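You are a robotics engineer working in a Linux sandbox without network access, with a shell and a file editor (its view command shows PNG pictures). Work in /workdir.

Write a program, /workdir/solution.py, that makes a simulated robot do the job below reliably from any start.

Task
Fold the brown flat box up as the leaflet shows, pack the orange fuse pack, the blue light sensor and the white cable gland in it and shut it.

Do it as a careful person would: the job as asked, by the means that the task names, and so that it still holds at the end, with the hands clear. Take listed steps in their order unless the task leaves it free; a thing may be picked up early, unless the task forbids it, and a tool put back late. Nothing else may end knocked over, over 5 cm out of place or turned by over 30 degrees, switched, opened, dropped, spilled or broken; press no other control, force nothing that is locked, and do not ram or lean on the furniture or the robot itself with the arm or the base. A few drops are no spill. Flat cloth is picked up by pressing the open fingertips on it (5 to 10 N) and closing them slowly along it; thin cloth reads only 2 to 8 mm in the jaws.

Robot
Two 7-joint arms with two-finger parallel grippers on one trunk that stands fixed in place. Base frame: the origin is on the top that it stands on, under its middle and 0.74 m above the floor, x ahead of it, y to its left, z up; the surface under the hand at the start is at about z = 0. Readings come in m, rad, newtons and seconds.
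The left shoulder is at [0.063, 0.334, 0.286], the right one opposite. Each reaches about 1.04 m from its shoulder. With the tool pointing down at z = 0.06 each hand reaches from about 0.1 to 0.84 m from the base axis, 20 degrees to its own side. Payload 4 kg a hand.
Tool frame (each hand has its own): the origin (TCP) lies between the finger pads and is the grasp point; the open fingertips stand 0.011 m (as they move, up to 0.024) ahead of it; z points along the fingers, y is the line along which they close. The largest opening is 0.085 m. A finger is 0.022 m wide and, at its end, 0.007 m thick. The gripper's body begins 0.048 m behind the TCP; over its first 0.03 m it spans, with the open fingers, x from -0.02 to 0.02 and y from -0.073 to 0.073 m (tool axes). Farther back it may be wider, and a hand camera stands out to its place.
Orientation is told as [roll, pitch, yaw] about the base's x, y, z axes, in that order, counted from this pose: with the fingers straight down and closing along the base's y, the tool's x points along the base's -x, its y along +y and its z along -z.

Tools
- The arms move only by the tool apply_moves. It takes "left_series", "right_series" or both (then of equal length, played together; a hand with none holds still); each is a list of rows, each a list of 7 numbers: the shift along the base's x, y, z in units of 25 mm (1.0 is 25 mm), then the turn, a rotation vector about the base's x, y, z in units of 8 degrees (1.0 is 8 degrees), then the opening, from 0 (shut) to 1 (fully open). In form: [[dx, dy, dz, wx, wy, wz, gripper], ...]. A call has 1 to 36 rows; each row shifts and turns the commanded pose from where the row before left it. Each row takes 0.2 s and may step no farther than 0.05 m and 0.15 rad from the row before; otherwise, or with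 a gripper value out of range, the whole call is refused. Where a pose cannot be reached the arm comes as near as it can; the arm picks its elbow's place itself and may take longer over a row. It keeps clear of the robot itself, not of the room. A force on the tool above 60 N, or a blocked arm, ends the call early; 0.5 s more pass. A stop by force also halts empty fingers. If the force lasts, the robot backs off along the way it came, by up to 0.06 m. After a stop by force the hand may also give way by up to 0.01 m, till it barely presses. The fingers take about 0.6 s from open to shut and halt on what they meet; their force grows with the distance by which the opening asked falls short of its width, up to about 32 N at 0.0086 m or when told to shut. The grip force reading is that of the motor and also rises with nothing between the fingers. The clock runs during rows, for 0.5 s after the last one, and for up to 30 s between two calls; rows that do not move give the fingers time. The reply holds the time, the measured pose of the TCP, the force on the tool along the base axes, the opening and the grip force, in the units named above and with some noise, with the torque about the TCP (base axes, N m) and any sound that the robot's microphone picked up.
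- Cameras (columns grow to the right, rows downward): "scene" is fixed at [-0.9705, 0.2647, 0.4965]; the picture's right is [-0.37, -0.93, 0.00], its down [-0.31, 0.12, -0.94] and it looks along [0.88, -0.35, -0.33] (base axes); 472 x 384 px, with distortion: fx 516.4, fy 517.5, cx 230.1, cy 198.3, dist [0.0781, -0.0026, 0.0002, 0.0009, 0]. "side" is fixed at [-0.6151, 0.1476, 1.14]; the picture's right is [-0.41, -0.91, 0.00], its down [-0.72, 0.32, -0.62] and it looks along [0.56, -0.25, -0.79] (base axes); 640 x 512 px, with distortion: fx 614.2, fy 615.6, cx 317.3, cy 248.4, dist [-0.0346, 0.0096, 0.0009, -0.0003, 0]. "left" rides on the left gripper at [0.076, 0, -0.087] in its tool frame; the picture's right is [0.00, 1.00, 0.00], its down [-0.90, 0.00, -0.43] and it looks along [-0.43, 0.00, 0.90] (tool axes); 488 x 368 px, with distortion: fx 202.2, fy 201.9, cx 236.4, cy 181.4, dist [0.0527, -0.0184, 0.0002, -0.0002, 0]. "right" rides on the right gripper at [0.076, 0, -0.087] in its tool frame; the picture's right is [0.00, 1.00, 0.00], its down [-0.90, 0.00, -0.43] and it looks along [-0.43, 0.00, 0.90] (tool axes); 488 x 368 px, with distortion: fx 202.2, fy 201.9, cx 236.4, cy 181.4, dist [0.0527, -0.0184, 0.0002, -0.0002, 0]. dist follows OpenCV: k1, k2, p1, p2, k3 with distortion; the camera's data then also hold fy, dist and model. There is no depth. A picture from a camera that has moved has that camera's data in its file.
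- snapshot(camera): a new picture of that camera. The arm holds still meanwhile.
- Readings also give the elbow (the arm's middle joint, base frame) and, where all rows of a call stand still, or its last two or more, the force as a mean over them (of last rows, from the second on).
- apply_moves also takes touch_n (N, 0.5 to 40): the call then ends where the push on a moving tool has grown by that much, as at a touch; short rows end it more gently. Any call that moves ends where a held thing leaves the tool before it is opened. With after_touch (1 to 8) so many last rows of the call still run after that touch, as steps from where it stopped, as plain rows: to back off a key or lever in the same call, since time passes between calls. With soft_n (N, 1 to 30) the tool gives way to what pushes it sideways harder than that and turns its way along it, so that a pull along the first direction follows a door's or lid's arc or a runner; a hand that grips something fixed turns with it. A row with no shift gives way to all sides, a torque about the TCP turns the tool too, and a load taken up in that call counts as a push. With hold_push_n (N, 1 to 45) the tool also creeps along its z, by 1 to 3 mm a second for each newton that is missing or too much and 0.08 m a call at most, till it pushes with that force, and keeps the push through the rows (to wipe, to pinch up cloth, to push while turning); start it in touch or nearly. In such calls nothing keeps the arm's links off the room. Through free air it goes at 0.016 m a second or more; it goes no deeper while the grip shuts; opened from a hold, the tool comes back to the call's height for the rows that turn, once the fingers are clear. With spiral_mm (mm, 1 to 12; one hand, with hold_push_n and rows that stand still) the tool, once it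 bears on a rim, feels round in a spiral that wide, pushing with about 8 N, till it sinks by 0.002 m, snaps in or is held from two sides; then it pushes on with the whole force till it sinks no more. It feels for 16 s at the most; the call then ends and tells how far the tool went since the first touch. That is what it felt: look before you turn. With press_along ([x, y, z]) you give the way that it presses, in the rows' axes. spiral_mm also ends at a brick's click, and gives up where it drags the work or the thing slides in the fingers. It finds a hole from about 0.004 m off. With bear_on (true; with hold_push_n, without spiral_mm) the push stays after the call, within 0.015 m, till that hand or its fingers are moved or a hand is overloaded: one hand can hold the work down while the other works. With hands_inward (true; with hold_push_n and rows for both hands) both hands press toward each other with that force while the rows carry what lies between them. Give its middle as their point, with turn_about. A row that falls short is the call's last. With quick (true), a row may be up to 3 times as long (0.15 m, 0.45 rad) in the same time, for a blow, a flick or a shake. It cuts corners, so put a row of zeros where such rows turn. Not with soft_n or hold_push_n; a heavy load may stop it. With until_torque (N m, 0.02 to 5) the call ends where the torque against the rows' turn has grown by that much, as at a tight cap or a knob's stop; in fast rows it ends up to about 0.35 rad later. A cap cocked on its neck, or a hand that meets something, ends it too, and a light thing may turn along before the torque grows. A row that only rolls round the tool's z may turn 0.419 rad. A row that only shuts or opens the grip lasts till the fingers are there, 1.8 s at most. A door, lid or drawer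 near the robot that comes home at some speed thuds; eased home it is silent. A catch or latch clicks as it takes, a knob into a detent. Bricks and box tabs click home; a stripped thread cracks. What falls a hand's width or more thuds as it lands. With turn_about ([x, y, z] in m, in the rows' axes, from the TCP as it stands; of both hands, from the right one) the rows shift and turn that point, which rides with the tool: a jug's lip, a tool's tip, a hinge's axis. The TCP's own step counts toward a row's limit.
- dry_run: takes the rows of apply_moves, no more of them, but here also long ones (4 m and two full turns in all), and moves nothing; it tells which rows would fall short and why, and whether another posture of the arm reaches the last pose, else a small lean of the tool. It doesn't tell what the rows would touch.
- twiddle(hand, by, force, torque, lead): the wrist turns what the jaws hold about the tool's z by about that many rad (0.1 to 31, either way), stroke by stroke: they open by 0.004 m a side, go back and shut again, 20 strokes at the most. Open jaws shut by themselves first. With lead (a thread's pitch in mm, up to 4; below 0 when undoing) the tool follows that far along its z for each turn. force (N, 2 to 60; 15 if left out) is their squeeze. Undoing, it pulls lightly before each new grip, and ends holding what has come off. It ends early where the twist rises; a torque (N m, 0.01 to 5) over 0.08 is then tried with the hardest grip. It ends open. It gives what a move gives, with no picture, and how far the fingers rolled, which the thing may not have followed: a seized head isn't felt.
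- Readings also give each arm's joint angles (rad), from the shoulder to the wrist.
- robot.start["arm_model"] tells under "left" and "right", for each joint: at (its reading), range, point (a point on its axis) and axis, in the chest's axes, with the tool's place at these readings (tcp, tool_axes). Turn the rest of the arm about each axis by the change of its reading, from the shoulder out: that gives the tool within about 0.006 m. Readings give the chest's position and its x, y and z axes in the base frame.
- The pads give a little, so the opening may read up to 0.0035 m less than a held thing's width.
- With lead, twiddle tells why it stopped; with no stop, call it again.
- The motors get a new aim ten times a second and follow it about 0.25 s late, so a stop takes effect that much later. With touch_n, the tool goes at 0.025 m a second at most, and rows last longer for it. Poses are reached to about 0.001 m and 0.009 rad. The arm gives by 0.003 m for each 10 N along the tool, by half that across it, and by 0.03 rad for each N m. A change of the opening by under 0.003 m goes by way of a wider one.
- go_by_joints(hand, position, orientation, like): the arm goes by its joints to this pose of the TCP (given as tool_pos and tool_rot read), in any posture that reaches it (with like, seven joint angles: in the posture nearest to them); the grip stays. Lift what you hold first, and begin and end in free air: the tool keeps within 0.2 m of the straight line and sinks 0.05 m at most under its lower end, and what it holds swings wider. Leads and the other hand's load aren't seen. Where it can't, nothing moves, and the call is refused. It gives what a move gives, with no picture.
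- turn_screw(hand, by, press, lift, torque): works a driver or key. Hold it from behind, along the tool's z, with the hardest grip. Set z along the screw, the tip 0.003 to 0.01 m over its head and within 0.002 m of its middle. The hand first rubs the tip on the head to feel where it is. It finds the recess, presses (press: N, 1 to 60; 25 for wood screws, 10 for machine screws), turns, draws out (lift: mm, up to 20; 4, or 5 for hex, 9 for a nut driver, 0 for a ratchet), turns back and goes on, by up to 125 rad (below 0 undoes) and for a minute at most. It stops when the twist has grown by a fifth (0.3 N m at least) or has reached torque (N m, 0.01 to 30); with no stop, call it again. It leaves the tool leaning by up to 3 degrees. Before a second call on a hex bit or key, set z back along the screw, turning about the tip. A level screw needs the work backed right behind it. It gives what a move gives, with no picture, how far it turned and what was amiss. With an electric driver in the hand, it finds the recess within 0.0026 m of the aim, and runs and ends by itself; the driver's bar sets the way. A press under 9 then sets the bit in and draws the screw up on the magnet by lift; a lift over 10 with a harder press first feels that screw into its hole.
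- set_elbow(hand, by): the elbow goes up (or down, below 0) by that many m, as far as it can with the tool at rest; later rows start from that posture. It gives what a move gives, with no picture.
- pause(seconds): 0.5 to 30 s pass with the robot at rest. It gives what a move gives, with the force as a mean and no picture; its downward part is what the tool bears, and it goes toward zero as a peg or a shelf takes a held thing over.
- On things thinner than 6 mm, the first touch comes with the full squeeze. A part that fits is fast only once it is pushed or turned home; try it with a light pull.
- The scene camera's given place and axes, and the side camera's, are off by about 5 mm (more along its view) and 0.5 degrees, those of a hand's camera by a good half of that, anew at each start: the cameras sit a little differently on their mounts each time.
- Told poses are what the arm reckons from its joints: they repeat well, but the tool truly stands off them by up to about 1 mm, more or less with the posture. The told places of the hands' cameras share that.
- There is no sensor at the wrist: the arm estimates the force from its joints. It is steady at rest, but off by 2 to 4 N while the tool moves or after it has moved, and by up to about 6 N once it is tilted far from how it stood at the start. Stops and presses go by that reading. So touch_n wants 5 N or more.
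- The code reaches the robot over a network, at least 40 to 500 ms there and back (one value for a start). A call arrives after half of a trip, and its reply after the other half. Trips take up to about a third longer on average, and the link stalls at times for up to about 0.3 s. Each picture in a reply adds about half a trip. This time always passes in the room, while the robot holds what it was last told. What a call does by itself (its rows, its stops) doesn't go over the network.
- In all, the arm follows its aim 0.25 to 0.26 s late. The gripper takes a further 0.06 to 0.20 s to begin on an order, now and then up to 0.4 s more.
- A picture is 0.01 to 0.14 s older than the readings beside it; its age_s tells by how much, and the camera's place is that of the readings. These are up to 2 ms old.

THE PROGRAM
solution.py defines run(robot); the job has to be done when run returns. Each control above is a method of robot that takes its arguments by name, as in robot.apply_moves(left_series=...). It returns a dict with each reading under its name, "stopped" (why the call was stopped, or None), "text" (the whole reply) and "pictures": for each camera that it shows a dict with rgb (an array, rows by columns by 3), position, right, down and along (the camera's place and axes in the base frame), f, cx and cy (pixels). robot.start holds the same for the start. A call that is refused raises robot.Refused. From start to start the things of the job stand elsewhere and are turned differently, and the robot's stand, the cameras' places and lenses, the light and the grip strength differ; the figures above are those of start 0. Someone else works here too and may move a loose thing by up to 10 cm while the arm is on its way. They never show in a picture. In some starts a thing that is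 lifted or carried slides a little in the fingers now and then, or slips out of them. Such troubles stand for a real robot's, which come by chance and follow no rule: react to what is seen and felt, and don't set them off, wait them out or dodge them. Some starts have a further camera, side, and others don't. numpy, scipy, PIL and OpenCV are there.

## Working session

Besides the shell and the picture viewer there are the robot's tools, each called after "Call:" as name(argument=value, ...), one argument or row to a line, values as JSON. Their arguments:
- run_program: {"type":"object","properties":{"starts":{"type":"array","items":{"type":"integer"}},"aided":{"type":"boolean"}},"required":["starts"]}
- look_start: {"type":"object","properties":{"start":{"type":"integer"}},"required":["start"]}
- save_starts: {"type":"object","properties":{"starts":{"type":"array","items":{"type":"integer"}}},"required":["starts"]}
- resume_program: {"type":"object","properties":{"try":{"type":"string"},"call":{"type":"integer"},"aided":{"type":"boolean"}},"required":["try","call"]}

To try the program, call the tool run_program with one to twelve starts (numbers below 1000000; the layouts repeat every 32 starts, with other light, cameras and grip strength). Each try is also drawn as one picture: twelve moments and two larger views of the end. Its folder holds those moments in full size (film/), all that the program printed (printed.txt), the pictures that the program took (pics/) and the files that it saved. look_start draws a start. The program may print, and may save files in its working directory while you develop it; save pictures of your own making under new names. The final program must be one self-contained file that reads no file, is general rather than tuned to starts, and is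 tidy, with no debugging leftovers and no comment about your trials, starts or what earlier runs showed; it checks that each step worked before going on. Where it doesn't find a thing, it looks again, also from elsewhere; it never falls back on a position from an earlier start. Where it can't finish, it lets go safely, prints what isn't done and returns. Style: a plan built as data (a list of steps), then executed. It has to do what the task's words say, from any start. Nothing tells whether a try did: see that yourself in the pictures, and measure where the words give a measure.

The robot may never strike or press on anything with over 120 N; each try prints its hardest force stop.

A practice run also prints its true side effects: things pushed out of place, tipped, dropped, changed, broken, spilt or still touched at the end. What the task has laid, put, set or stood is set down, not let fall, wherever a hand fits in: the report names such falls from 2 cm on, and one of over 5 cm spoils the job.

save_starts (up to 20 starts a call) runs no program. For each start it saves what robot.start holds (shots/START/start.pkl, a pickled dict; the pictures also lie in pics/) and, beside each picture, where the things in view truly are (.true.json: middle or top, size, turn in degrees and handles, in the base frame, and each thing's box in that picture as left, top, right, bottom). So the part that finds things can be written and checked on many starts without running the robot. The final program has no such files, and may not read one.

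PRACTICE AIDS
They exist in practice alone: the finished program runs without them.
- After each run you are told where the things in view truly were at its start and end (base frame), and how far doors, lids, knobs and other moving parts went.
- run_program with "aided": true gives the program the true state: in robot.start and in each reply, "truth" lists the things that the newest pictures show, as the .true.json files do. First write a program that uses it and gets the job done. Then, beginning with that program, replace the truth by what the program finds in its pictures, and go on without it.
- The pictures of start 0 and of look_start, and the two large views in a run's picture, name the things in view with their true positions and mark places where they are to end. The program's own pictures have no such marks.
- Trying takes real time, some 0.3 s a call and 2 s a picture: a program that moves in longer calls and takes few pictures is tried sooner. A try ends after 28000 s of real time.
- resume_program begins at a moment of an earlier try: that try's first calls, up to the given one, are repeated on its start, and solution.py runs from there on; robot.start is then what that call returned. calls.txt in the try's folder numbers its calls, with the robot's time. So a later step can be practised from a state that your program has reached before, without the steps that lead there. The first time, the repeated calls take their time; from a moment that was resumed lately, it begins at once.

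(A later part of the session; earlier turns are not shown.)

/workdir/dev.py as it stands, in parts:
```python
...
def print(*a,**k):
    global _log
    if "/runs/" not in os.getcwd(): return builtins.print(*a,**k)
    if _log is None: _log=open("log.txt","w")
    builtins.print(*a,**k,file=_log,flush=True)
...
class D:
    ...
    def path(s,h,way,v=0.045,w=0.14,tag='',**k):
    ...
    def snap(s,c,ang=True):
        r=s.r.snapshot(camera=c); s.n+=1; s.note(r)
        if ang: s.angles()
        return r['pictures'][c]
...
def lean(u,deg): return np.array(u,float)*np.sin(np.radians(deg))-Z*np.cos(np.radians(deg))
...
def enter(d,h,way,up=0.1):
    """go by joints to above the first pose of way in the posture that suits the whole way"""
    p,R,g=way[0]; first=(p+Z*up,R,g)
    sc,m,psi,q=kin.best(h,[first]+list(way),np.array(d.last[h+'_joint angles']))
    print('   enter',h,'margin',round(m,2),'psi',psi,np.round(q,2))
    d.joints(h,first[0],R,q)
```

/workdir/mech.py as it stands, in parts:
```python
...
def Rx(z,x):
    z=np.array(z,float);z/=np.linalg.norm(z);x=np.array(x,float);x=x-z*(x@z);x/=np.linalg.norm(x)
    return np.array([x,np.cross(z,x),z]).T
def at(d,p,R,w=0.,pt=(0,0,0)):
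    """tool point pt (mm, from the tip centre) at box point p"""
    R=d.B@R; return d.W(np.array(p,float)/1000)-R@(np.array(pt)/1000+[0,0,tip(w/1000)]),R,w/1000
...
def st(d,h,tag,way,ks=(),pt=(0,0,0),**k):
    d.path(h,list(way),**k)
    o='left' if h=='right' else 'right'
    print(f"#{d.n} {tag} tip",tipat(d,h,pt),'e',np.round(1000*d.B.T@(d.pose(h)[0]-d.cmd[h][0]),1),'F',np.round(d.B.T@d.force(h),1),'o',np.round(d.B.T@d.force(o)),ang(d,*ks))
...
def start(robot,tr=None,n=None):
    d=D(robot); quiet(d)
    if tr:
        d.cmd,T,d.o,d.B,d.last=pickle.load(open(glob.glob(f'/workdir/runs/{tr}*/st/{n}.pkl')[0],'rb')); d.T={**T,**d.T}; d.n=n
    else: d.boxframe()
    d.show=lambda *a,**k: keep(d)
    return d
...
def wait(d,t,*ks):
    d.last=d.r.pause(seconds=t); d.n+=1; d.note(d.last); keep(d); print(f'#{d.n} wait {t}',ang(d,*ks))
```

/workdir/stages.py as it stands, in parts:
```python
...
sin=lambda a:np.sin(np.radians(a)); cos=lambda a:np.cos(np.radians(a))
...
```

```bash
cd /workdir; ls runs; ./lastlog | grep -v '^    q\|enter' | tail -30; ls runs/024_start14/pics | tail; cat vis.py; cat lay.py; python3 lay.py
```

```text
003_start0
004_start25
005_start25
006_start31
007_start31
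008_start31
009_start31
010_start31
011_start1
012_start31
013_start31
014_start31
015_start14
016_start14
017_start14
018_start14
019_start14
020_start14
021_start14
022_start14
023_start14
024_start14
runs/024_start14
     press left [29.8 33.5  8.7] [ 0.1  1.5 11.7]
     press left [29.8 33.5  8.6] [-0.4  0.9 13.4]
#48 20 tip [-93.  129.8  16.3] e [-0.5 -0.   0.4] F [-0.7 -0.3  1.7] o [ 1.  1. 14.] LS=89.3 LB=22.3 box [-1. -0.  2.] 41.0 0
#49 45 tip [-74.9 125.4  23.8] e [ 0.3  0.3 -0.1] F [-0.2  0.7  0.9] o [ 1.  1. 14.] LS=91.9 LB=45.0 box [-1. -0.  2.] 41.0 0
#50 90 tip [-52.   99.4  33.9] e [-0.2  0.3 -0. ] F [-1.1 -0.   2.6] o [ 1.  0. 14.] LS=91.7 LB=91.0 box [-1. -0.  2.] 41.0 0
#51 135 tip [-57.6  55.1  37. ] e [-0.4  0.1  1.1] F [-0.2 -0.4  1.3] o [ 1.  1. 14.] LS=77.3 LB=141.8 box [-1. -1.  2.] 41.0 0
#52 wait 5 LS=76.6 LB=141.7 box [-1. -1.  2.] 41.0 0
#53 rel tip [-61.4 115.   90.2] e [-1.1  0.4  0.3] F [-0.1  0.5  0.2] o [ 1.  1. 14.] LS=73.4 LB=82.5 box [-1. -1.  2.] 41.0 0
#58 45 tip [ -79.4 -116.3   14.3] e [-0.1 -0.3  0.3] F [-1.9 -2.3  1.7] o [ 1.  0. 14.] LS=81.7 LF=46.3 box [-1. -1.  2.] 41.0 0
#59 90 tip [-57.3 -92.7  14.1] e [ 0.2 -0.5  0.1] F [-0.2 -1.3 -0.2] o [ 1.  0. 14.] LS=81.5 LF=86.5 box [-1. -1.  2.] 41.0 0
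#60 135 tip [-64.6 -50.6  14.1] e [0.2 0.3 0.1] F [-0.4 -2.6  2. ] o [ 1.  0. 14.] LS=75.0 LF=145.9 box [-1. -1.  2.] 41.0 0
#61 wait 5 LS=74.6 LF=145.4 box [-1. -1.  2.] 41.0 0
#62 rel tip [ -66.9 -107.3   90.6] e [0.4 0.5 0.6] F [-0.2 -1.9  0. ] o [ 1.  1. 14.] LS=74.5 LF=84.6 box [-1. -1.  2.] 41.0 0
#67 45 tip [  79.5 -116.5   14. ] e [ 0.3 -0.4  0. ] F [ 1.  -0.8 -0.7] o [ 1.  1. 14.] RS=83.8 RF=42.8 box [-1. -1.  2.] 41.0 0
#68 90 tip [ 57.2 -92.7  14.3] e [-0.3 -0.3  0.3] F [-2.2 -2.4  1. ] o [ 1.  1. 14.] RS=84.9 RF=85.3 box [-1. -1.  2.] 41.0 0
#69 135 tip [ 64.8 -51.3  14.4] e [ 0.1 -0.3  0.4] F [-0.8 -2.9  1.5] o [ 1.  1. 14.] RS=80.2 RF=147.4 box [-1. -1.  2.] 41.0 0
#70 wait 5 RS=79.9 RF=147.5 box [-1. -1.  2.] 41.0 0
#71 rel tip [  67.5 -107.6   90. ] e [0.2 0.1 0. ] F [-0.2 -0.4  1.2] o [ 1.  1. 14.] RS=79.5 RF=86.1 box [-1. -1.  2.] 41.0 0
73 LS=74.5 RS=79.5 LF=84.6 RF=86.1 LB=82.4 RB=84.9 fw=0.0 wt=-0.0 iw=-0.0 bw=0.1 lid=-0.1 flap=0.0? LW=0.0? RW=0.0? box [-1. -1.  2.] 41.0 0
     press left [30.7 34.4  8.5] [ 1.7  4.4 23.2]
     press left [30.7 34.5  8.5] [ 0.1  2.3 24.9]
     press left [30.6 34.4  8.6] [ 0.2  1.7 26.8]
#80 low tip [  -0.3 -187.9   -0.3] e [-0.3 -5.5  1.9] F [-2.  -9.6  3.5] o [ 2.  2. 26.] LS=74.5 RS=80.3 LF=84.6 RF=86.1 fw=0.0 wt=-0.0 iw=-0.0 box [0. 0. 1.] 41.0 0
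#81 q6 tip [  -0.8 -186.1   15.4] e [-0.8 -5.2  1.4] F [-1.8 -8.9  1.8] o [ 2.  2. 27.] LS=74.5 RS=80.3 LF=84.6 RF=86.1 fw=5.0 wt=3.9 iw=3.4 box [-0.  1.  1.] 41.0 0
#82 q12 tip [  -1.  -181.7   31.4] e [-1.1 -5.1  1.8] F [  0.3 -10.2   2.1] o [ 2.  2. 27.] LS=74.5 RS=80.3 LF=84.6 RF=86.1 fw=8.9 wt=9.2 iw=8.4 box [-0.  1.  1.] 41.0 0
#83 q18 tip [  -1.1 -174.6   46. ] e [-1.1 -4.6  1.9] F [-2.3 -9.2  3.2] o [ 2.  3. 27.] LS=74.5 RS=80.3 LF=84.6 RF=86.1 fw=13.4 wt=13.6 iw=12.5 box [-0.  1.  1.] 41.0 0
#84 q24 tip [  -1.  -164.6   59.5] e [-1.  -3.7  2.2] F [-1.8 -6.9  4. ] o [ 3.  3. 27.] LS=74.5 RS=80.3 LF=84.6 RF=86.1 fw=18.0 wt=21.1 iw=14.0 box [-0.  1.  1.] 41.0 0
#85 wait 3 LS=74.5 RS=80.3 LF=84.6 RF=86.0 fw=18.0 wt=21.1 iw=14.0 box [-0.  1.  1.] 41.0 0
#86 rel tip [  -0.7 -200.3   61.8] e [-0.7 -0.3  0.2] F [ 0.6 -1.3  1.9] o [ 2.  3. 27.] LS=74.5 RS=80.4 LF=84.6 RF=86.0 fw=3.4 wt=6.4 iw=-0.6 box [-0.  1.  1.] 41.0 0
095_side.json
095_side.png
096_right.json
096_right.png
103_right.json
103_right.png
112_side.json
112_side.png
113_right.json
113_right.png
import numpy as np, cv2, pickle, json
from dev import *
def project(c,P):
    Q=(P-c['position'])@np.array([c['right'],c['down'],c['along']]).T
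    z=np.maximum(Q[...,2],1e-6); x=Q[...,0]/z; y=Q[...,1]/z
    k1,k2,p1,p2,k3=c['dist']; r2=np.minimum(x*x+y*y,3); k=1+k1*r2+k2*r2*r2+k3*r2**3
    return np.stack([c['f']*(x*k+2*p1*x*y+p2*(r2+2*x*x))+c['cx'],c['fy']*(y*k+p1*(r2+2*y*y)+2*p2*x*y)+c['cy']],-1)
def rect(c,o,B,xr,yr,z,res):
    xs=np.arange(xr[0],xr[1],res); ys=np.arange(yr[1],yr[0],-res)
    G=np.stack([*np.meshgrid(xs,ys),np.full((len(ys),len(xs)),z)],-1)@B.T+o
    uv=project(c,G).astype(np.float32)
    return cv2.remap(c['rgb'][...,::-1].copy(),uv[...,0],uv[...,1],cv2.INTER_CUBIC)
def grid(im,xr,yr,res,step=0.02):
    im=im.copy()
    for x in np.arange(np.ceil(xr[0]/step)*step,xr[1],step):
        for y in np.arange(np.ceil(yr[0]/step)*step,yr[1],step):
            cv2.drawMarker(im,(int(round((x-xr[0])/res)),int(round((yr[1]-y)/res))),(255,0,0),0,5)
        cv2.putText(im,f'{x*1000:.0f}',(int((x-xr[0])/res)-10,12),0,0.4,(0,255,255))
    for y in np.arange(np.ceil(yr[0]/step)*step,yr[1],step): cv2.putText(im,f'{y*1000:.0f}',(0,int((yr[1]-y)/res)+4),0,0.4,(0,255,255))
    return im
import json,glob,pickle,numpy as np
def truth(s):
    T={}
    for f in glob.glob(f'/workdir/shots/{s}/pics/*.true.json'):
        for t in json.load(open(f))['things']: T[t['name']]=t
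    return T
if __name__=='__main__':
  for s in range(32):
    T=truth(s); o=f'{s:2d}'
    for n in ('brown flat box','leaflet','orange fuse pack','blue light sensor','white cable gland'):
        t=T.get(n)
        if t is None: o+=' |      --       '; continue
        x,y=t['centre'][:2]; o+=f" | {(x-y)/2**.5*100:3.0f} {(x+y)/2**.5*100:3.0f} {t['yaw']:5.0f}"
    print(o)
 0 |  20   1    80 |  21  34   -47 |  64  -1  -142 |  51 -13   -65 |  55  -5   -54
 1 |  44 -13    42 |  52  31   -40 |  72 -15   144 |  66  -6  -157 |  78   5   -26
 2 |  47  -5    41 |  33  26   -38 |  81 -20   135 |  83   7    -9 |  68   5    10
 3 |  43   3    70 |  33  31   -32 |  54 -20   -79 |  74 -12  -159 |  70  -2   -52
 4 |  49  -8    79 |  40  29   -62 |  76 -18   160 |  67   8    75 |  73  -6     7
 5 | -10  12     8 |   1  45   -89 |  17   8  -150 |  11  -9  -140 |  19  -5   -98
 6 |  46  -7    56 |  53  27   -55 |  86  -2  -125 |  76 -13    73 |  74  -0   -26
 7 |  44 -10    59 |  41  22   -50 |  84   9  -178 |  90 -17   -86 |  77   3   -37
 8 |  22   1  -178 |      --        |  -7  18   -92 |   6  23    72 |      --       
 9 |  34  -3    44 |  30  26   -54 |  62 -19  -123 |  67 -10   -99 |  56   0   -42
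10 |  47  -7    72 |  29  22   -39 |  74  -8   -48 |  73  10   -65 |  63   8    -9
11 |  44 -10    28 |  28  24   -25 |  81 -18   169 |  71 -12    55 |  62   8    -6
12 |  48  -5    25 |  41  30   -39 |  75 -12    34 |  62  13   -62 |  74   8   -38
13 |  28  -1    44 |  14  26   -38 |  58 -12    84 |  54 -20   -26 |  58   2   -33
14 |  51  -5    43 |  44  28   -39 |  80  -2   122 |  77 -11   -83 |  71  12   -51
15 |  45  -5    57 |  39  28   -35 |  76  14    48 |  74 -16  -105 |  72  -8   -66
16 |  56  -5    69 |  44  26   -36 |  83   6    68 |  73  15     5 |  74  -9   -41
17 |  45  -6    64 |  46  31   -45 |  82   8  -157 |  74  -4   136 |  65   9    -5
18 |  47  -7    70 |  44  31   -43 |  83 -11   132 |  67   3    19 |  75   8    -1
19 |  38  -2    43 |  22  28   -26 |  65 -11   100 |  62  13   116 |  67   4   -22
20 |  48  -7    18 |  42  29   -59 |  78  -6  -147 |  83   3   -38 |  69  -0   -65
21 |  14  12  -177 |      --        |   1  36   -97 |  -2  46   -70 |  -2  25   142
22 |  28   2  -179 |      --        |   8  20   -15 |  -0  35  -128 |  -3  24   135
23 |  50  -5    59 |  32  24   -47 |  79 -13    29 |  64 -19    59 |  71   7   -48
24 |  45  -5    24 |  49  29   -56 |  73  -7    10 |  85  -4    23 |  78   0   -41
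25 |  54   1    49 |  53  28   -44 |  65 -19    94 |  83 -15  -156 |  78   7   -40
26 |  45  -8    24 |  48  33   -49 |  85   7  -156 |  86  -9    29 |  70  10   -15
27 |  55  -3    51 |  42  25   -49 |  82 -16  -172 |  63 -21  -140 |  75   3   -61
28 |  46 -11    59 |  36  25   -35 |  68  13   -12 |  70 -21   126 |  75  -1   -19
29 |  45  -5    59 |  29  31   -35 |  56  21    20 |  69 -19   114 |  72  -0   -25
30 |  44 -12    50 |  20  24   -51 |  55  13  -124 |  73  -3   174 |  64   0   -37
31 |  29   9   171 |      --        |   5  15    93 |  10  26   137 |  -0  10    66
```

View /workdir/start0/pics/000_side.png

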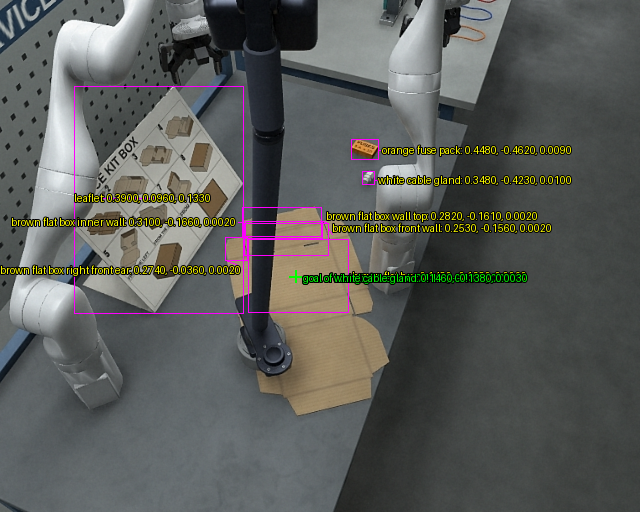

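```bash
cd /workdir; ./sheet 2 1.3 '095*,096*,112*,113*'; python3 - <<'E'
import json
for t in json.load(open('/workdir/shots/14/pics/000_side.true.json'))['things']:
    print(t)
E
```

```text
/workdir/runs/024_start14 4
{'name': 'brown flat box', 'centre': [0.325, -0.393, 0.002], 'size': [0.193, 0.163, 0.003], 'yaw': 43.0, 'tilt': 0, 'foot_top_z': [0.0, 0.003], 'box': [270, 263, 360, 310]}
{'name': 'orange fuse pack', 'centre': [0.55, -0.58, 0.009], 'size': [0.062, 0.038, 0.017], 'yaw': 122.0, 'tilt': 0, 'foot_top_z': [0.0, 0.017], 'box': [353, 340, 374, 365]}
{'name': 'brown flat box inside', 'top': [0.323, -0.392, 0.003], 'size': [0.166, 0.126], 'yaw': 43.0}
{'name': 'blue light sensor', 'centre': [0.468, -0.624, 0.009], 'size': [0.062, 0.037, 0.018], 'yaw': -83.0, 'tilt': 0, 'foot_top_z': [0.0, 0.018], 'box': [311, 339, 333, 364]}
{'name': 'white cable gland', 'centre': [0.588, -0.413, 0.01], 'size': [0.038, 0.02, 0.023], 'yaw': -51.0, 'tilt': 30, 'foot_top_z': [-0.005, 0.025], 'box': [402, 309, 414, 324]}
{'name': 'leaflet', 'centre': [0.51, -0.116, 0.133], 'size': [0.42, 0.193, 0.265], 'yaw': -39.0, 'tilt': 0, 'foot_top_z': [0.0, 0.265], 'box': [356, 138, 497, 303]}
{'name': 'brown flat box front wall', 'centre': [0.397, -0.472, 0.002], 'moves': 'turns', 'axis': [-0.73, -0.68, 0.0], 'pivot': [0.38, -0.453, 0.002], 'now': -0.0, 'shut_open': [90.0, 0.0], 'box': [283, 298, 366, 323]}
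{'name': 'brown flat box wall top', 'centre': [0.417, -0.493, 0.002], 'moves': 'turns', 'axis': [-0.73, -0.68, 0.0], 'pivot': [0.415, -0.491, 0.002], 'now': -0.0, 'shut_open': [90.0, 0.0], 'box': [289, 310, 366, 324]}
{'name': 'brown flat box inner wall', 'centre': [0.436, -0.514, 0.002], 'handles': [[0.448, -0.527, 0.002]], 'moves': 'turns', 'axis': [-0.73, -0.68, 0.0], 'pivot': [0.419, -0.496, 0.002], 'now': -0.0, 'shut_open': [90.0, 0.0], 'box': [289, 311, 371, 337]}
{'name': 'brown flat box right front ear', 'centre': [0.487, -0.39, 0.002], 'handles': [[0.499, -0.409, 0.002]], 'moves': 'turns', 'axis': [-0.73, -0.68, 0.0], 'pivot': [0.468, -0.367, 0.002], 'now': -0.0, 'shut_open': [90.0, 0.0], 'box': [361, 294, 383, 311]}
{'name': 'brown flat box right side', 'centre': [0.414, -0.31, 0.002], 'moves': 'turns', 'axis': [0.68, -0.73, 0.0], 'pivot': [0.396, -0.328, 0.002], 'now': 0.0, 'shut_open': [90.0, 0.0], 'box': [341, 262, 379, 298]}
{'name': 'brown flat box left front ear', 'centre': [0.308, -0.555, 0.002], 'handles': [[0.331, -0.565, 0.002]], 'moves': 'turns', 'axis': [-0.73, -0.68, 0.0], 'pivot': [0.287, -0.534, 0.002], 'now': -0.0, 'shut_open': [90.0, 0.0], 'box': [263, 309, 286, 327]}
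{'name': 'brown flat box right back ear', 'centre': [0.342, -0.232, 0.002], 'handles': [[0.324, -0.219, 0.002]], 'moves': 'turns', 'axis': [0.73, 0.68, 0.0], 'pivot': [0.362, -0.253, 0.002], 'now': 0.0, 'shut_open': [90.0, 0.0], 'box': [336, 252, 358, 264]}
{'name': 'brown flat box right lid wing', 'centre': [0.262, -0.161, 0.002], 'handles': [[0.266, -0.142, 0.002]], 'moves': 'turns', 'axis': [0.68, -0.73, 0.0], 'pivot': [0.25, -0.177, 0.002], 'now': 0.0, 'shut_open': [90.0, 0.0], 'box': [321, 229, 344, 253]}
{'name': 'brown flat box left side', 'centre': [0.235, -0.476, 0.002], 'moves': 'turns', 'axis': [-0.68, 0.73, 0.0], 'pivot': [0.254, -0.459, 0.002], 'now': 0.0, 'shut_open': [90.0, 0.0], 'box': [251, 274, 282, 313]}
{'name': 'brown flat box back wall', 'centre': [0.252, -0.315, 0.002], 'moves': 'turns', 'axis': [0.73, 0.68, 0.0], 'pivot': [0.269, -0.333, 0.002], 'now': -0.0, 'shut_open': [90.0, 0.0], 'box': [266, 254, 341, 273]}
```

View /workdir/pics/s.png

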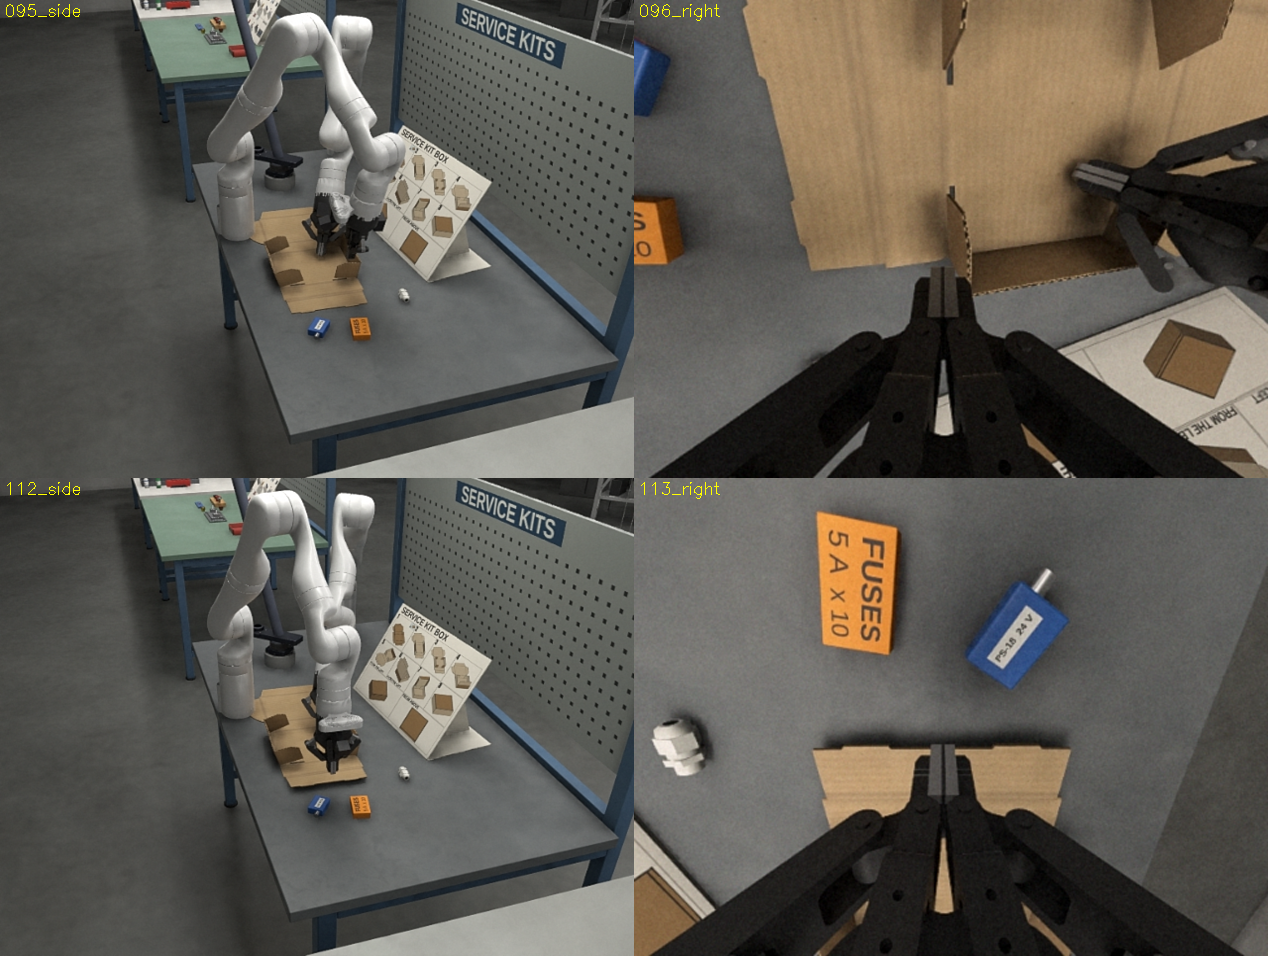

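```bash
cd /workdir; cat >> stages.py <<'E'

def BT(d,y,z,tau,w,cam=-1):
    """outer finger's inner tip corner at (y,z), hand leaning outward by tau, opening w"""
    c=np.array([0,y+w/2*cos(tau),z+w/2*sin(tau)])
    return at(d,c,Rx(lean(Y,tau),cam*X),w)
def AB(d,A,B,cam=-1):
    e=np.subtract(A,B); return BT(d,*B,np.degrees(np.arctan2(e[1],e[0])),np.hypot(*e),cam)
E
cat > solution.py <<'E'
import sys; sys.path.insert(0,'/workdir')
from stages import *
def run(robot):
    d=start(robot,'024',86); h='right'
    ks=('fw','wt','iw','LF','RF','LS','RS')
    S=lambda tag,*w,v=0.006: st(d,h,tag,w,ks,v=v)
    T=lambda *a: BT(d,*a)
    enter(d,h,[T(-205,5,35,0),T(-92,35,35,0),T(-83,17,0,10)],0.08)
    d.path(h,[T(-205,40,35,0)]); d.snap(h,0); d.snap('side',0)
    S('low',T(-205,6,35,0),T(-180,6,35,0))
    S('in',T(-160,8,35,0))
    S('in',T(-135,18,35,0))
    S('in',T(-110,30,35,0))
    S('up',T(-90,35,35,0)); wait(d,3,*ks); d.snap('side',0); d.snap('left',0)
    S('open',T(-105,38,35,10),T(-115,44,35,35))
    S('over',T(-100,46,35,35))
    S('over',T(-84,45,35,35)); d.snap('side',0); d.snap('left',0)
    A=lambda ph,r=35: (-74.8+r*sin(ph)-1.5*cos(ph),52.5+r*cos(ph)+1.5*sin(ph))
    S('90',AB(d,A(90),(-84,35)))
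    S('112',AB(d,A(112),(-84,29))); d.snap('side',0); d.snap('left',0)
    S('135',AB(d,A(135),(-84,22)))
    S('160',AB(d,A(160),(-84,18)))
    S('180',AB(d,A(180),(-83,17.5)))
    S('pinch',T(-80,17.5,0,3)); wait(d,2,*ks); d.snap('side',0); d.snap('left',0)
    S('rel',T(-92,17.5,0,28),T(-92,80,0,28),v=0.02); d.snap('side',0); d.snap('right',0)
E
```

```text
(no output)
```

Call:
resume_program(
  try="024_start14",
  call=86,
  aided=true,
)

```text
start 14: the program ran to its end; ended at 215 s after 31 calls; force stops 0; side effects: kit box is still touched; picture: runs/025_start14/film.png
truly, at the start (base frame, m): brown flat box middle [0.325, -0.393, 0.002], turned 43.0 degrees; orange fuse pack middle [0.55, -0.58, 0.009], turned 122.0 degrees; brown flat box inside top [0.323, -0.392, 0.003], turned 43.0 degrees; blue light sensor middle [0.468, -0.624, 0.009], turned -83.0 degrees; white cable gland middle [0.588, -0.413, 0.01], turned -51.0 degrees; leaflet middle [0.51, -0.116, 0.133], turned -39.0 degrees; brown flat box front wall middle [0.397, -0.472, 0.002], turned to -0.0 degrees (shut 90.0, open 0.0); brown flat box wall top middle [0.417, -0.493, 0.002], turned to -0.0 degrees (shut 90.0, open 0.0); brown flat box inner wall middle [0.436, -0.514, 0.002], turned to -0.0 degrees (shut 90.0, open 0.0); brown flat box right front ear middle [0.487, -0.39, 0.002], turned to -0.0 degrees (shut 90.0, open 0.0); brown flat box right side middle [0.414, -0.31, 0.002], turned to 0.0 degrees (shut 90.0, open 0.0); brown flat box left front ear middle [0.308, -0.555, 0.002], turned to -0.0 degrees (shut 90.0, open 0.0); brown flat box right back ear middle [0.342, -0.232, 0.002], turned to 0.0 degrees (shut 90.0, open 0.0); brown flat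 box right lid wing middle [0.262, -0.161, 0.002], turned to 0.0 degrees (shut 90.0, open 0.0); brown flat box left side middle [0.235, -0.476, 0.002], turned to 0.0 degrees (shut 90.0, open 0.0); brown flat box back wall middle [0.252, -0.315, 0.002], turned to -0.0 degrees (shut 90.0, open 0.0)
truly, at the end (base frame, m): brown flat box middle [0.324, -0.39, 0.001], turned 40.0 degrees; orange fuse pack middle [0.55, -0.58, 0.009], turned 122.0 degrees; brown flat box inside top [0.323, -0.389, 0.003], turned 40.0 degrees; blue light sensor middle [0.468, -0.624, 0.009], turned -83.0 degrees; white cable gland middle [0.588, -0.413, 0.01], turned -51.0 degrees; brown flat box right back ear middle [0.327, -0.281, 0.031], turned to 84.2 degrees (shut 90.0, open 0.0); brown flat box back wall middle [0.254, -0.308, 0.002], turned to 0.2 degrees (shut 90.0, open 0.0); brown flat box right side middle [0.401, -0.325, 0.027], turned to 80.4 degrees (shut 90.0, open 0.0); brown flat box inner wall middle [0.415, -0.497, 0.034], turned to 71.6 degrees (shut 90.0, open 0.0); brown flat box right front ear middle [0.431, -0.404, 0.032], turned to 86.0 degrees (shut 90.0, open 0.0); brown flat box front wall middle [0.393, -0.472, 0.004], turned to 6.2 degrees (shut 90.0, open 0.0); brown flat box left front ear middle [0.319, -0.5, 0.034], turned to 84.5 degrees (shut 90.0, open 0.0); brown flat box wall top middle [0.412, -0.493, 0.008], turned to 8.0 degrees (shut 90.0, open 0.0); brown flat box left back ear middle [0.213, -0.377, 0.034], turned to 82.4 degrees (shut 90.0, open 0.0); brown flat box left side middle [0.245, -0.457, 0.026], turned to 74.4 degrees (shut 90.0, open 0.0); brown flat box lid middle [0.188, -0.23, 0.002], turned to -0.2 degrees (shut 90.0, open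 0.0)
truly, parts that move: brown flat box front wall turns from 90 (shut) to 0 (open) degrees: -0 at the start, -0.3 to 18 on the way, 6.2 at the end; brown flat box wall top turns from 90 (shut) to 0 (open) degrees: -0 at the start, -0 to 21.1 on the way, 8 at the end; brown flat box inner wall turns from 90 (shut) to 0 (open) degrees: -0 at the start, -0.6 to 125.7 on the way, 71.6 at the end; brown flat box right front ear turns from 90 (shut) to 0 (open) degrees: -0 at the start, -0.6 to 147.5 on the way, 86 at the end; brown flat box right side turns from 90 (shut) to 0 (open) degrees: 0 at the start, 0 to 84.9 on the way, 80.4 at the end; brown flat box left front ear turns from 90 (shut) to 0 (open) degrees: -0 at the start, -0 to 145.9 on the way, 84.5 at the end; brown flat box right back ear turns from 90 (shut) to 0 (open) degrees: 0 at the start, 0 to 85.2 on the way, 84.2 at the end; brown flat box right lid wing turns from 90 (shut) to 0 (open) degrees: 0 at the start, 0 to 0 on the way, 0 at the end
```

```bash
cd /workdir; ./lastlog | grep -v '^    q'; ./sheet 4 0.9
```

```text
runs/025_start14
   enter right margin 0.33 psi 0.0 [-0.6   1.03  0.    1.02 -0.15  1.69 -1.8 ]
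#91 low tip [  -0.6 -187.8    8.3] e [-0.7 -7.5  2.5] F [ -1.3 -11.1   4.2] o [ 2.  3. 27.] LS=74.4 RS=80.4 LF=84.6 RF=86.0 fw=1.3 wt=10.5 iw=2.9 box [-0.  1.  1.] 41.0 0
#92 in tip [  -2.8 -178.6   17.1] e [ -2.9 -17.8   9.6] F [ -3.2 -28.6  13.1] o [ 4. 12. 31.] LS=74.4 RS=80.4 LF=84.6 RF=86.0 fw=-0.1 wt=16.3 iw=10.3 box [-1.  6.  1.] 40.0 0
#93 in tip [  -2.9 -152.2   38.5] e [ -3.  -16.7  20.8] F [ -5.1 -22.5  37.9] o [ 4. 13. 30.] LS=74.4 RS=80.4 LF=84.6 RF=86.0 fw=-0.3 wt=2.2 iw=67.1 box [-0.  7.  1.] 40.0 0
#94 in tip [  -0.4 -113.    31.4] e [-0.4 -2.8  1.5] F [-0.7 -5.7  3.3] o [ 4. 13. 31.] LS=74.4 RS=80.4 LF=84.6 RF=86.0 fw=12.2 wt=19.0 iw=109.6 box [-0.  7.  1.] 40.0 0
#95 up tip [ -0.  -91.1  35.9] e [-0.  -1.   0.9] F [-0.4 -3.   4.1] o [ 4. 13. 31.] LS=74.4 RS=80.4 LF=84.6 RF=86.0 fw=9.9 wt=18.0 iw=124.8 box [-0.  7.  1.] 40.0 0
#96 wait 3 LS=74.4 RS=80.4 LF=84.6 RF=86.0 fw=9.9 wt=18.0 iw=125.7 box [-1.  6.  1.] 40.0 0
#99 open tip [  -0.1 -100.9   54.3] e [-0.1 -0.1  0.3] F [-1.1 -1.8  1.4] o [ 4. 11. 29.] LS=74.4 RS=80.4 LF=84.5 RF=86.0 fw=7.4 wt=12.1 iw=98.3 box [-1.  6.  1.] 40.0 0
#100 over tip [ -0.  -85.1  56.6] e [-0.   0.7  0.6] F [-1.1 -4.   1.3] o [ 4. 11. 29.] LS=74.4 RS=80.4 LF=84.5 RF=86.0 fw=10.9 wt=14.1 iw=111.1 box [-1.  6.  1.] 40.0 0
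#101 over tip [ -0.  -68.5  55.5] e [-0.   1.3  0.5] F [-0.6 -0.1  1. ] o [ 3. 11. 29.] LS=74.4 RS=80.4 LF=84.5 RF=86.0 fw=6.2 wt=8.0 iw=72.5 box [-2.  6.  1.] 40.0 0
#104 90 tip [ -0.1 -61.2  45. ] e [-0.1  0.6  0.5] F [-0.3 -0.8  1.6] o [ 3. 10. 29.] LS=74.4 RS=80.4 LF=84.5 RF=86.0 fw=6.2 wt=8.0 iw=71.6 box [-2.  6.  1.] 40.0 0
#105 112 tip [ -0.1 -62.4  35.7] e [-0.1  0.6  0.7] F [-0.2 -0.8  1.8] o [ 3. 10. 28.] LS=74.4 RS=80.4 LF=84.5 RF=86.0 fw=6.2 wt=8.0 iw=71.6 box [-2.  6.  1.] 40.0 0
#108 135 tip [  0.  -65.4  26.5] e [-0.   1.1  1.2] F [ 0.6 -1.2  2.9] o [ 3.  9. 28.] LS=74.4 RS=80.4 LF=84.5 RF=86.0 fw=6.2 wt=8.0 iw=71.6 box [-1.  5.  1.] 40.0 0
#109 160 tip [  0.2 -72.   19.3] e [0.2 0.8 0.2] F [-0.3 -0.1  0. ] o [ 3.  9. 28.] LS=74.4 RS=80.4 LF=84.5 RF=86.0 fw=6.2 wt=8.0 iw=71.6 box [-1.  5.  1.] 40.0 0
#110 180 tip [ -0.4 -77.3  17.6] e [-0.3  0.9  0.1] F [-0.5 -2.1  1. ] o [ 3.  9. 28.] LS=74.4 RS=80.4 LF=84.5 RF=86.0 fw=6.2 wt=8.0 iw=71.6 box [-2.  4.  1.] 40.0 0
#111 pinch tip [ -0.5 -77.2  17.9] e [-0.4  1.3  0.4] F [-0.2 -0.6  2.6] o [ 3.  9. 28.] LS=74.4 RS=80.4 LF=84.5 RF=86.0 fw=6.2 wt=8.0 iw=71.6 box [-2.  4.  1.] 40.0 0
#112 wait 2 LS=74.4 RS=80.4 LF=84.5 RF=86.0 fw=6.2 wt=8.0 iw=71.6 box [-2.  4.  1.] 40.0 0
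#115 rel tip [ -0.3 -76.9  80.9] e [-0.2  1.2  0.8] F [-0.1 -2.2 -0.1] o [ 2.  8. 28.] LS=74.4 RS=80.4 LF=84.5 RF=86.0 fw=6.2 wt=8.0 iw=71.6 box [-2.  4.  1.] 40.0 0
/workdir/runs/025_start14 12
```

```bash
cd /workdir; cat >> stages.py <<'E'
KF=('fw','wt','iw','LF','RF','LS','RS')
def front2(d,h='right'):
    pt=(-11,0,0)
    P=lambda y,z,t=0: at(d,(0,y,z),Rx(lean(Y,t),-Y),0,pt)
    S=lambda tag,*yz,v=0.004: st(d,h,tag,[P(*a) for a in yz],KF,pt,v=v)
    S('more',(-152,68)); S('more',(-140,75)); S('more',(-128,78)); wait(d,4,*KF)
    S('rel',(-150,72),(-200,72),v=0.01); d.snap('side',0)
    S('tilt',(-200,30,45),(-190,17,45),v=0.02)
    S('in',(-145,17,45),v=0.008)
    C=lambda a,r: (-81.6-r*cos(a),1.5+r*sin(a),45)
    S('25',C(17,59),C(27,57)); S('45',C(36,55),C(47,52)); S('70',C(60,48),C(72,45)); S('92',C(82,43),C(92,42))
    wait(d,5,*KF); d.snap('side',0)
    S('rel',C(70,45),(-160,45,45),(-190,90,35),v=0.01)
def front3(d,h='right',cam=-1):
    S=lambda tag,*w,v=0.006: st(d,h,tag,w,KF,v=v)
    T=lambda *a: BT(d,*a,cam)
    enter(d,h,[T(-170,36,35,35),T(-84,45,35,35),T(-83,17,0,10)],0.06)
    d.path(h,[T(-170,36,35,35)]); d.snap(h,0); d.snap('side',0)
    S('in',T(-140,37,35,35))
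    S('in',T(-120,40,35,35))
    S('over',T(-100,43,35,35))
    S('over',T(-84,45,35,35)); d.snap('side',0); d.snap('left',0)
    A=lambda ph,r=35: (-74.8+r*sin(ph)-1.5*cos(ph),52.5+r*cos(ph)+1.5*sin(ph))
    S('90',AB(d,A(90),(-84,35),cam))
    S('112',AB(d,A(112),(-84,29),cam)); d.snap('side',0); d.snap('left',0)
    S('135',AB(d,A(135),(-84,22),cam))
    S('160',AB(d,A(160),(-84,18),cam))
    S('180',AB(d,A(180),(-83,17.5),cam))
    S('pinch',T(-80,17.5,0,3)); wait(d,2,*KF); d.snap('side',0); d.snap('left',0)
    S('rel',T(-92,17.5,0,28),T(-92,80,0,28),v=0.02); d.snap('side',0); d.snap('right',0)
E
cat > solution.py <<'E'
import sys; sys.path.insert(0,'/workdir')
from stages import *
def run(robot):
    d=start(robot,'024',84); front2(d); front3(d)
E
```

```text
(no output)
```

Call:
resume_program(
  try="024_start14",
  call=84,
  aided=true,
)

```text
start 14: the program ran to its end; ended at 230 s after 39 calls; force stops 0; side effects: kit box is still touched; kit box inner is still touched; picture: runs/026_start14/film.png
truly, at the start (base frame, m): brown flat box middle [0.325, -0.393, 0.002], turned 43.0 degrees; orange fuse pack middle [0.55, -0.58, 0.009], turned 122.0 degrees; brown flat box inside top [0.323, -0.392, 0.003], turned 43.0 degrees; blue light sensor middle [0.468, -0.624, 0.009], turned -83.0 degrees; white cable gland middle [0.588, -0.413, 0.01], turned -51.0 degrees; leaflet middle [0.51, -0.116, 0.133], turned -39.0 degrees; brown flat box front wall middle [0.397, -0.472, 0.002], turned to -0.0 degrees (shut 90.0, open 0.0); brown flat box wall top middle [0.417, -0.493, 0.002], turned to -0.0 degrees (shut 90.0, open 0.0); brown flat box inner wall middle [0.436, -0.514, 0.002], turned to -0.0 degrees (shut 90.0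, open 0.0); brown flat box right front ear middle [0.487, -0.39, 0.002], turned to -0.0 degrees (shut 90.0, open 0.0); brown flat box right side middle [0.414, -0.31, 0.002], turned to 0.0 degrees (shut 90.0, open 0.0); brown flat box left front ear middle [0.308, -0.555, 0.002], turned to -0.0 degrees (shut 90.0, open 0.0); brown flat box right back ear middle [0.342, -0.232, 0.002], turned to 0.0 degrees (shut 90.0, open 0.0); brown flat box right lid wing middle [0.262, -0.161, 0.002], turned to 0.0 degrees (shut 90.0, open 0.0); brown flat box left side middle [0.235, -0.476, 0.002], turned to 0.0 degrees (shut 90.0, open 0.0); brown flat box back wall middle [0.252, -0.315, 0.002], turned to -0.0 degrees (shut 90.0, open 0.0)
truly, at the end (base frame, m): brown flat box middle [0.326, -0.391, 0.001], turned 41.0 degrees; orange fuse pack middle [0.55, -0.58, 0.009], turned 122.0 degrees; brown flat box inside top [0.325, -0.389, 0.003], turned 41.0 degrees; blue light sensor middle [0.468, -0.624, 0.009], turned -83.0 degrees; white cable gland middle [0.588, -0.413, 0.01], turned -51.0 degrees; brown flat box inner wall middle [0.383, -0.457, 0.084], turned to -2.4 degrees (shut 90.0, open 0.0); brown flat box wall top middle [0.379, -0.453, 0.056], turned to -9.9 degrees (shut 90.0, open 0.0); brown flat box right back ear middle [0.332, -0.274, 0.036], turned to 79.1 degrees (shut 90.0, open 0.0); brown flat box back wall middle [0.256, -0.309, 0.002], turned to 0.3 degrees (shut 90.0, open 0.0); brown flat box front wall middle [0.379, -0.452, 0.027], turned to 90.3 degrees (shut 90.0, open 0.0); brown flat box right side middle [0.407, -0.321, 0.025], turned to 66.5 degrees (shut 90.0, open 0.0); brown flat box right front ear middle [0.437, -0.398, 0.037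], turned to 89.8 degrees (shut 90.0, open 0.0); brown flat box left front ear middle [0.314, -0.504, 0.038], turned to 89.8 degrees (shut 90.0, open 0.0); brown flat box left back ear middle [0.209, -0.383, 0.037], turned to 82.4 degrees (shut 90.0, open 0.0); brown flat box left side middle [0.244, -0.462, 0.024], turned to 61.6 degrees (shut 90.0, open 0.0); brown flat box lid middle [0.189, -0.232, 0.002], turned to -0.3 degrees (shut 90.0, open 0.0)
truly, parts that move: brown flat box front wall turns from 90 (shut) to 0 (open) degrees: -0 at the start, -0 to 109.1 on the way, 90.3 at the end; brown flat box wall top turns from 90 (shut) to 0 (open) degrees: -0 at the start, -65 to 48.4 on the way, -9.9 at the end; brown flat box inner wall turns from 90 (shut) to 0 (open) degrees: -0 at the start, -17.6 to 14 on the way, -2.4 at the end; brown flat box right front ear turns from 90 (shut) to 0 (open) degrees: -0 at the start, -0.6 to 150.9 on the way, 89.8 at the end; brown flat box right side turns from 90 (shut) to 0 (open) degrees: 0 at the start, 0 to 84.9 on the way, 66.5 at the end; brown flat box left front ear turns from 90 (shut) to 0 (open) degrees: -0 at the start, -0 to 147.9 on the way, 89.8 at the end; brown flat box right back ear turns from 90 (shut) to 0 (open) degrees: 0 at the start, 0 to 85.2 on the way, 79.1 at the end; brown flat box right lid wing turns from 90 (shut) to 0 (open) degrees: 0 at the start, 0 to 0 on the way, 0 at the end
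```

```bash
cd /workdir; ./lastlog | grep -v '^    q'; ./sheet 4 0.9
```

```text
runs/026_start14
#85 more tip [  -1.1 -155.2   69.2] e [-1.1 -3.   1.3] F [-0.9 -7.3  2.6] o [ 2.  3. 27.] LS=74.5 RS=80.3 LF=84.6 RF=86.0 fw=23.5 wt=25.2 iw=14.0 box [-0.  1.  1.] 41.0 0
#86 more tip [  -1.  -142.9   75.9] e [-1.  -2.7  1. ] F [-0.3 -6.4  4.4] o [ 3.  3. 27.] LS=74.5 RS=80.3 LF=84.6 RF=86.0 fw=26.0 wt=35.7 iw=14.0 box [-0.  1.  1.] 41.0 0
#87 more tip [  -0.9 -129.9   79.1] e [-0.9 -1.8  1.2] F [ 0.5 -2.9  2.9] o [ 2.  3. 27.] LS=74.5 RS=80.3 LF=84.6 RF=86.0 fw=27.7 wt=47.0 iw=14.0 box [-0.  1.  1.] 41.0 0
#88 wait 4 LS=74.5 RS=80.4 LF=84.6 RF=86.0 fw=27.7 wt=48.4 iw=12.9 box [-0.  1.  1.] 41.0 0
#89 rel tip [  -1.  -199.5   72.5] e [-1.   0.5  0.5] F [ 0.  -1.6  0.5] o [ 2.  3. 26.] LS=74.4 RS=80.4 LF=84.6 RF=86.0 fw=10.4 wt=24.0 iw=0.4 box [-0.  1.  1.] 41.0 0
#91 tilt tip [  -0.5 -189.6   17.4] e [-0.5  0.4  0.4] F [-0.5 -1.2  2. ] o [ 2.  3. 27.] LS=74.4 RS=80.4 LF=84.6 RF=86.0 fw=10.4 wt=24.0 iw=0.4 box [-0.  1.  1.] 41.0 0
#92 in tip [  -1.  -146.9   18.5] e [-1.  -1.8  1.6] F [-1.1 -4.   2.8] o [ 2.  3. 27.] LS=74.4 RS=80.4 LF=84.6 RF=86.0 fw=11.3 wt=27.0 iw=1.5 box [-0.  1.  1.] 41.0 0
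#93 25 tip [  -1.3 -140.6   30.4] e [-1.3 -7.9  3.6] F [ -0.1 -14.3   4.3] o [ 3.  4. 27.] LS=74.4 RS=80.4 LF=84.6 RF=86.0 fw=20.0 wt=28.4 iw=-2.0 box [-1.  2.  1.] 41.0 0
#94 45 tip [  -1.7 -129.4   46.9] e [ -1.8 -12.1   8.1] F [ -2.6 -21.2  10.9] o [ 3.  6. 28.] LS=74.4 RS=80.4 LF=84.6 RF=86.0 fw=40.7 wt=15.0 iw=-8.9 box [-0.  3.  1.] 41.0 0
#95 70 tip [ -1.8 -99.7  48.4] e [-1.9 -4.1  4.2] F [ -2.4 -10.    8.3] o [ 3.  7. 28.] LS=74.2 RS=80.3 LF=97.2 RF=102.5 fw=92.2 wt=-51.2 iw=-16.7 box [-1.  3.  1.] 41.0 0
#96 92 tip [ -1.5 -87.5  49.3] e [-1.6 -7.3  6.1] F [ -3.2 -12.3  11.2] o [ 3.  7. 28.] LS=69.7 RS=70.5 LF=147.9 RF=150.9 fw=104.4 wt=-59.4 iw=-17.6 box [-1.  3.  1.] 41.0 0
#97 wait 5 LS=61.6 RS=62.1 LF=146.8 RF=147.9 fw=109.1 wt=-64.9 iw=-17.6 box [-1.  3.  1.] 41.0 0
#99 rel tip [  -0.9 -189.7   91.1] e [-1.   0.3  1.1] F [-1.  -0.7  1.9] o [ 3.  7. 27.] LS=61.7 RS=66.5 LF=87.5 RF=87.9 fw=60.5 wt=-31.1 iw=-5.2 box [-1.  3.  1.] 41.0 0
   enter right margin 0.33 psi 0.0 [-0.58  0.89 -0.    1.25 -0.16  1.59 -1.8 ]
#104 in tip [   0.3 -125.4   47.6] e [0.3 0.2 0.5] F [ 0.1 -1.6  1.6] o [ 2.  6. 27.] LS=61.7 RS=66.6 LF=87.5 RF=87.9 fw=58.4 wt=-32.5 iw=-6.0 box [-0.  3.  1.] 41.0 0
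#105 in tip [   0.  -105.3   50.5] e [0.1 0.3 0.4] F [-0.6 -1.2  0.8] o [ 2.  6. 27.] LS=61.7 RS=66.6 LF=87.5 RF=87.9 fw=67.3 wt=-30.9 iw=-5.6 box [-0.  3.  1.] 41.0 0
#106 over tip [ -0.  -84.9  53.7] e [-0.   0.7  0.6] F [-0.1 -0.2  1.9] o [ 2.  6. 27.] LS=61.7 RS=66.6 LF=87.5 RF=87.9 fw=77.5 wt=-28.6 iw=-5.0 box [-0.  3.  1.] 41.0 0
#107 over tip [ -0.  -69.7  55.8] e [-0.  -0.1  0.7] F [-1.5 -1.2  1.1] o [ 2.  6. 27.] LS=61.7 RS=66.6 LF=87.5 RF=87.9 fw=85.0 wt=-27.3 iw=-4.4 box [-0.  3.  1.] 41.0 0
#110 90 tip [ -0.  -61.4  44.4] e [-0.1  0.5 -0.1] F [-2.5 -1.   1.2] o [ 2.  6. 27.] LS=62.0 RS=66.4 LF=95.3 RF=96.3 fw=92.8 wt=-27.5 iw=-4.5 box [-0.  3.  1.] 41.0 0
#111 112 tip [  0.  -64.2  37.6] e [-0.1 -1.2  2.6] F [-1.4 -4.8  7. ] o [ 2.  6. 27.] LS=62.3 RS=66.5 LF=107.7 RF=113.3 fw=98.3 wt=-30.7 iw=-5.2 box [-0.  3.  1.] 41.0 0
#114 135 tip [  0.  -69.7  30.2] e [-0.1 -3.1  4.7] F [-1.9 -5.9 11.7] o [ 2.  6. 27.] LS=61.7 RS=66.0 LF=131.0 RF=140.4 fw=105.1 wt=-40.5 iw=-7.9 box [-0.  3.  1.] 41.0 0
#115 160 tip [ -0.1 -72.8  28.3] e [-0.1 -0.2  9. ] F [-1.8  0.2 23.5] o [ 2.  6. 27.] LS=61.1 RS=64.7 LF=141.4 RF=148.8 fw=107.1 wt=-37.3 iw=-8.5 box [-1.  2.  1.] 41.0 0
#116 180 tip [  0.1 -81.9  33. ] e [ 0.1 -3.6 15.3] F [-6.4 -3.1 35.1] o [ 2.  6. 26.] LS=61.3 RS=65.3 LF=97.6 RF=98.8 fw=93.9 wt=-17.6 iw=-2.0 box [-1.  2.  1.] 41.0 0
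#117 pinch tip [ -0.  -80.9  33.7] e [-0.  -2.2 16.3] F [-6.9  0.2 38.8] o [ 2.  6. 27.] LS=61.3 RS=65.6 LF=93.0 RF=93.5 fw=91.8 wt=-11.4 iw=0.0 box [-1.  2.  1.] 41.0 0
#118 wait 2 LS=61.3 RS=65.6 LF=92.9 RF=93.4 fw=91.8 wt=-10.6 iw=0.1 box [-1.  2.  1.] 41.0 0
#121 rel tip [ -0.3 -77.5  80.6] e [-0.3  0.6  0.6] F [-1.5 -3.2  0.6] o [ 2.  6. 27.] LS=61.6 RS=66.5 LF=89.8 RF=89.8 fw=90.3 wt=-9.9 iw=-2.4 box [-1.  2.  1.] 41.0 0
/workdir/runs/026_start14 12
```

```bash
cd /workdir; cat >> stages.py <<'E'
def K(fw,ph,r,k=None):
    """outer face of the inner wall, r from its hinge"""
    a=np.array([fw,fw+min(90,ph*(0.6 if ph<120 else 0.6-0.1*(ph-120)/60)),fw+ph]); L=np.array([51,6.8,r])
    return -81.6-L@cos(a)-1.5*sin(a[2]),1.5+L@sin(a)-1.5*cos(a[2])
def front2b(d,h='right'):
    pt=(-11,0,0)
    P=lambda y,z,t=0: at(d,(0,y,z),Rx(lean(Y,t),-Y),0,pt)
    S=lambda tag,*yz,v=0.004: st(d,h,tag,[P(*a) for a in yz],KF,pt,v=v)
    S('in',(*K(10,25,22),45),v=0.008)
    for a in ((25,28,45),(40,32,40),(55,37,32),(70,42,24),(82,46,17),(92,50,10)): S(str(a),(*K(*a[:2],22),a[2]))
    wait(d,5,*KF); d.snap('side',0)
    S('rel',(*K(70,40,24),10),(*K(45,20,28),10),(-190,110,10),v=0.01)
def front3b(d,h='right',cam=-1,r=38):
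    S=lambda tag,*w,v=0.006: st(d,h,tag,w,KF,v=v)
    T=lambda *a: BT(d,*a,cam)
    O=lambda A,t=42,w=45: T(A[0]-(w+7)*cos(t),A[1]-(w+7)*sin(t),t,w)
    enter(d,h,[O((-150,80)),O(K(88,60,r)),T(-83,17,0,10)],0.06)
    d.path(h,[O((-150,80))]); d.snap(h,0); d.snap('side',0)
    for a in ((55,28),(75,40),(88,60)): S(str(a),O(K(*a,r)))
    d.snap('side',0); d.snap('left',0)
    for ph,zb in ((90,35),(112,29),(135,22),(150,19),(165,17),(180,15)):
        S(str(ph),AB(d,K(90,ph,r),(-84,zb),cam))
        if ph==112: d.snap('side',0); d.snap('left',0)
    S('pinch',T(-80,15,0,3)); wait(d,2,*KF); d.snap('side',0); d.snap('left',0)
    S('rel',T(-92,15,0,28),T(-92,80,0,28),v=0.02); d.snap('side',0); d.snap('right',0)
E
cat > solution.py <<'E'
import sys; sys.path.insert(0,'/workdir')
from stages import *
def run(robot):
    d=start(robot,'026',91); front2b(d); front3b(d)
E
```

```text
(no output)
```

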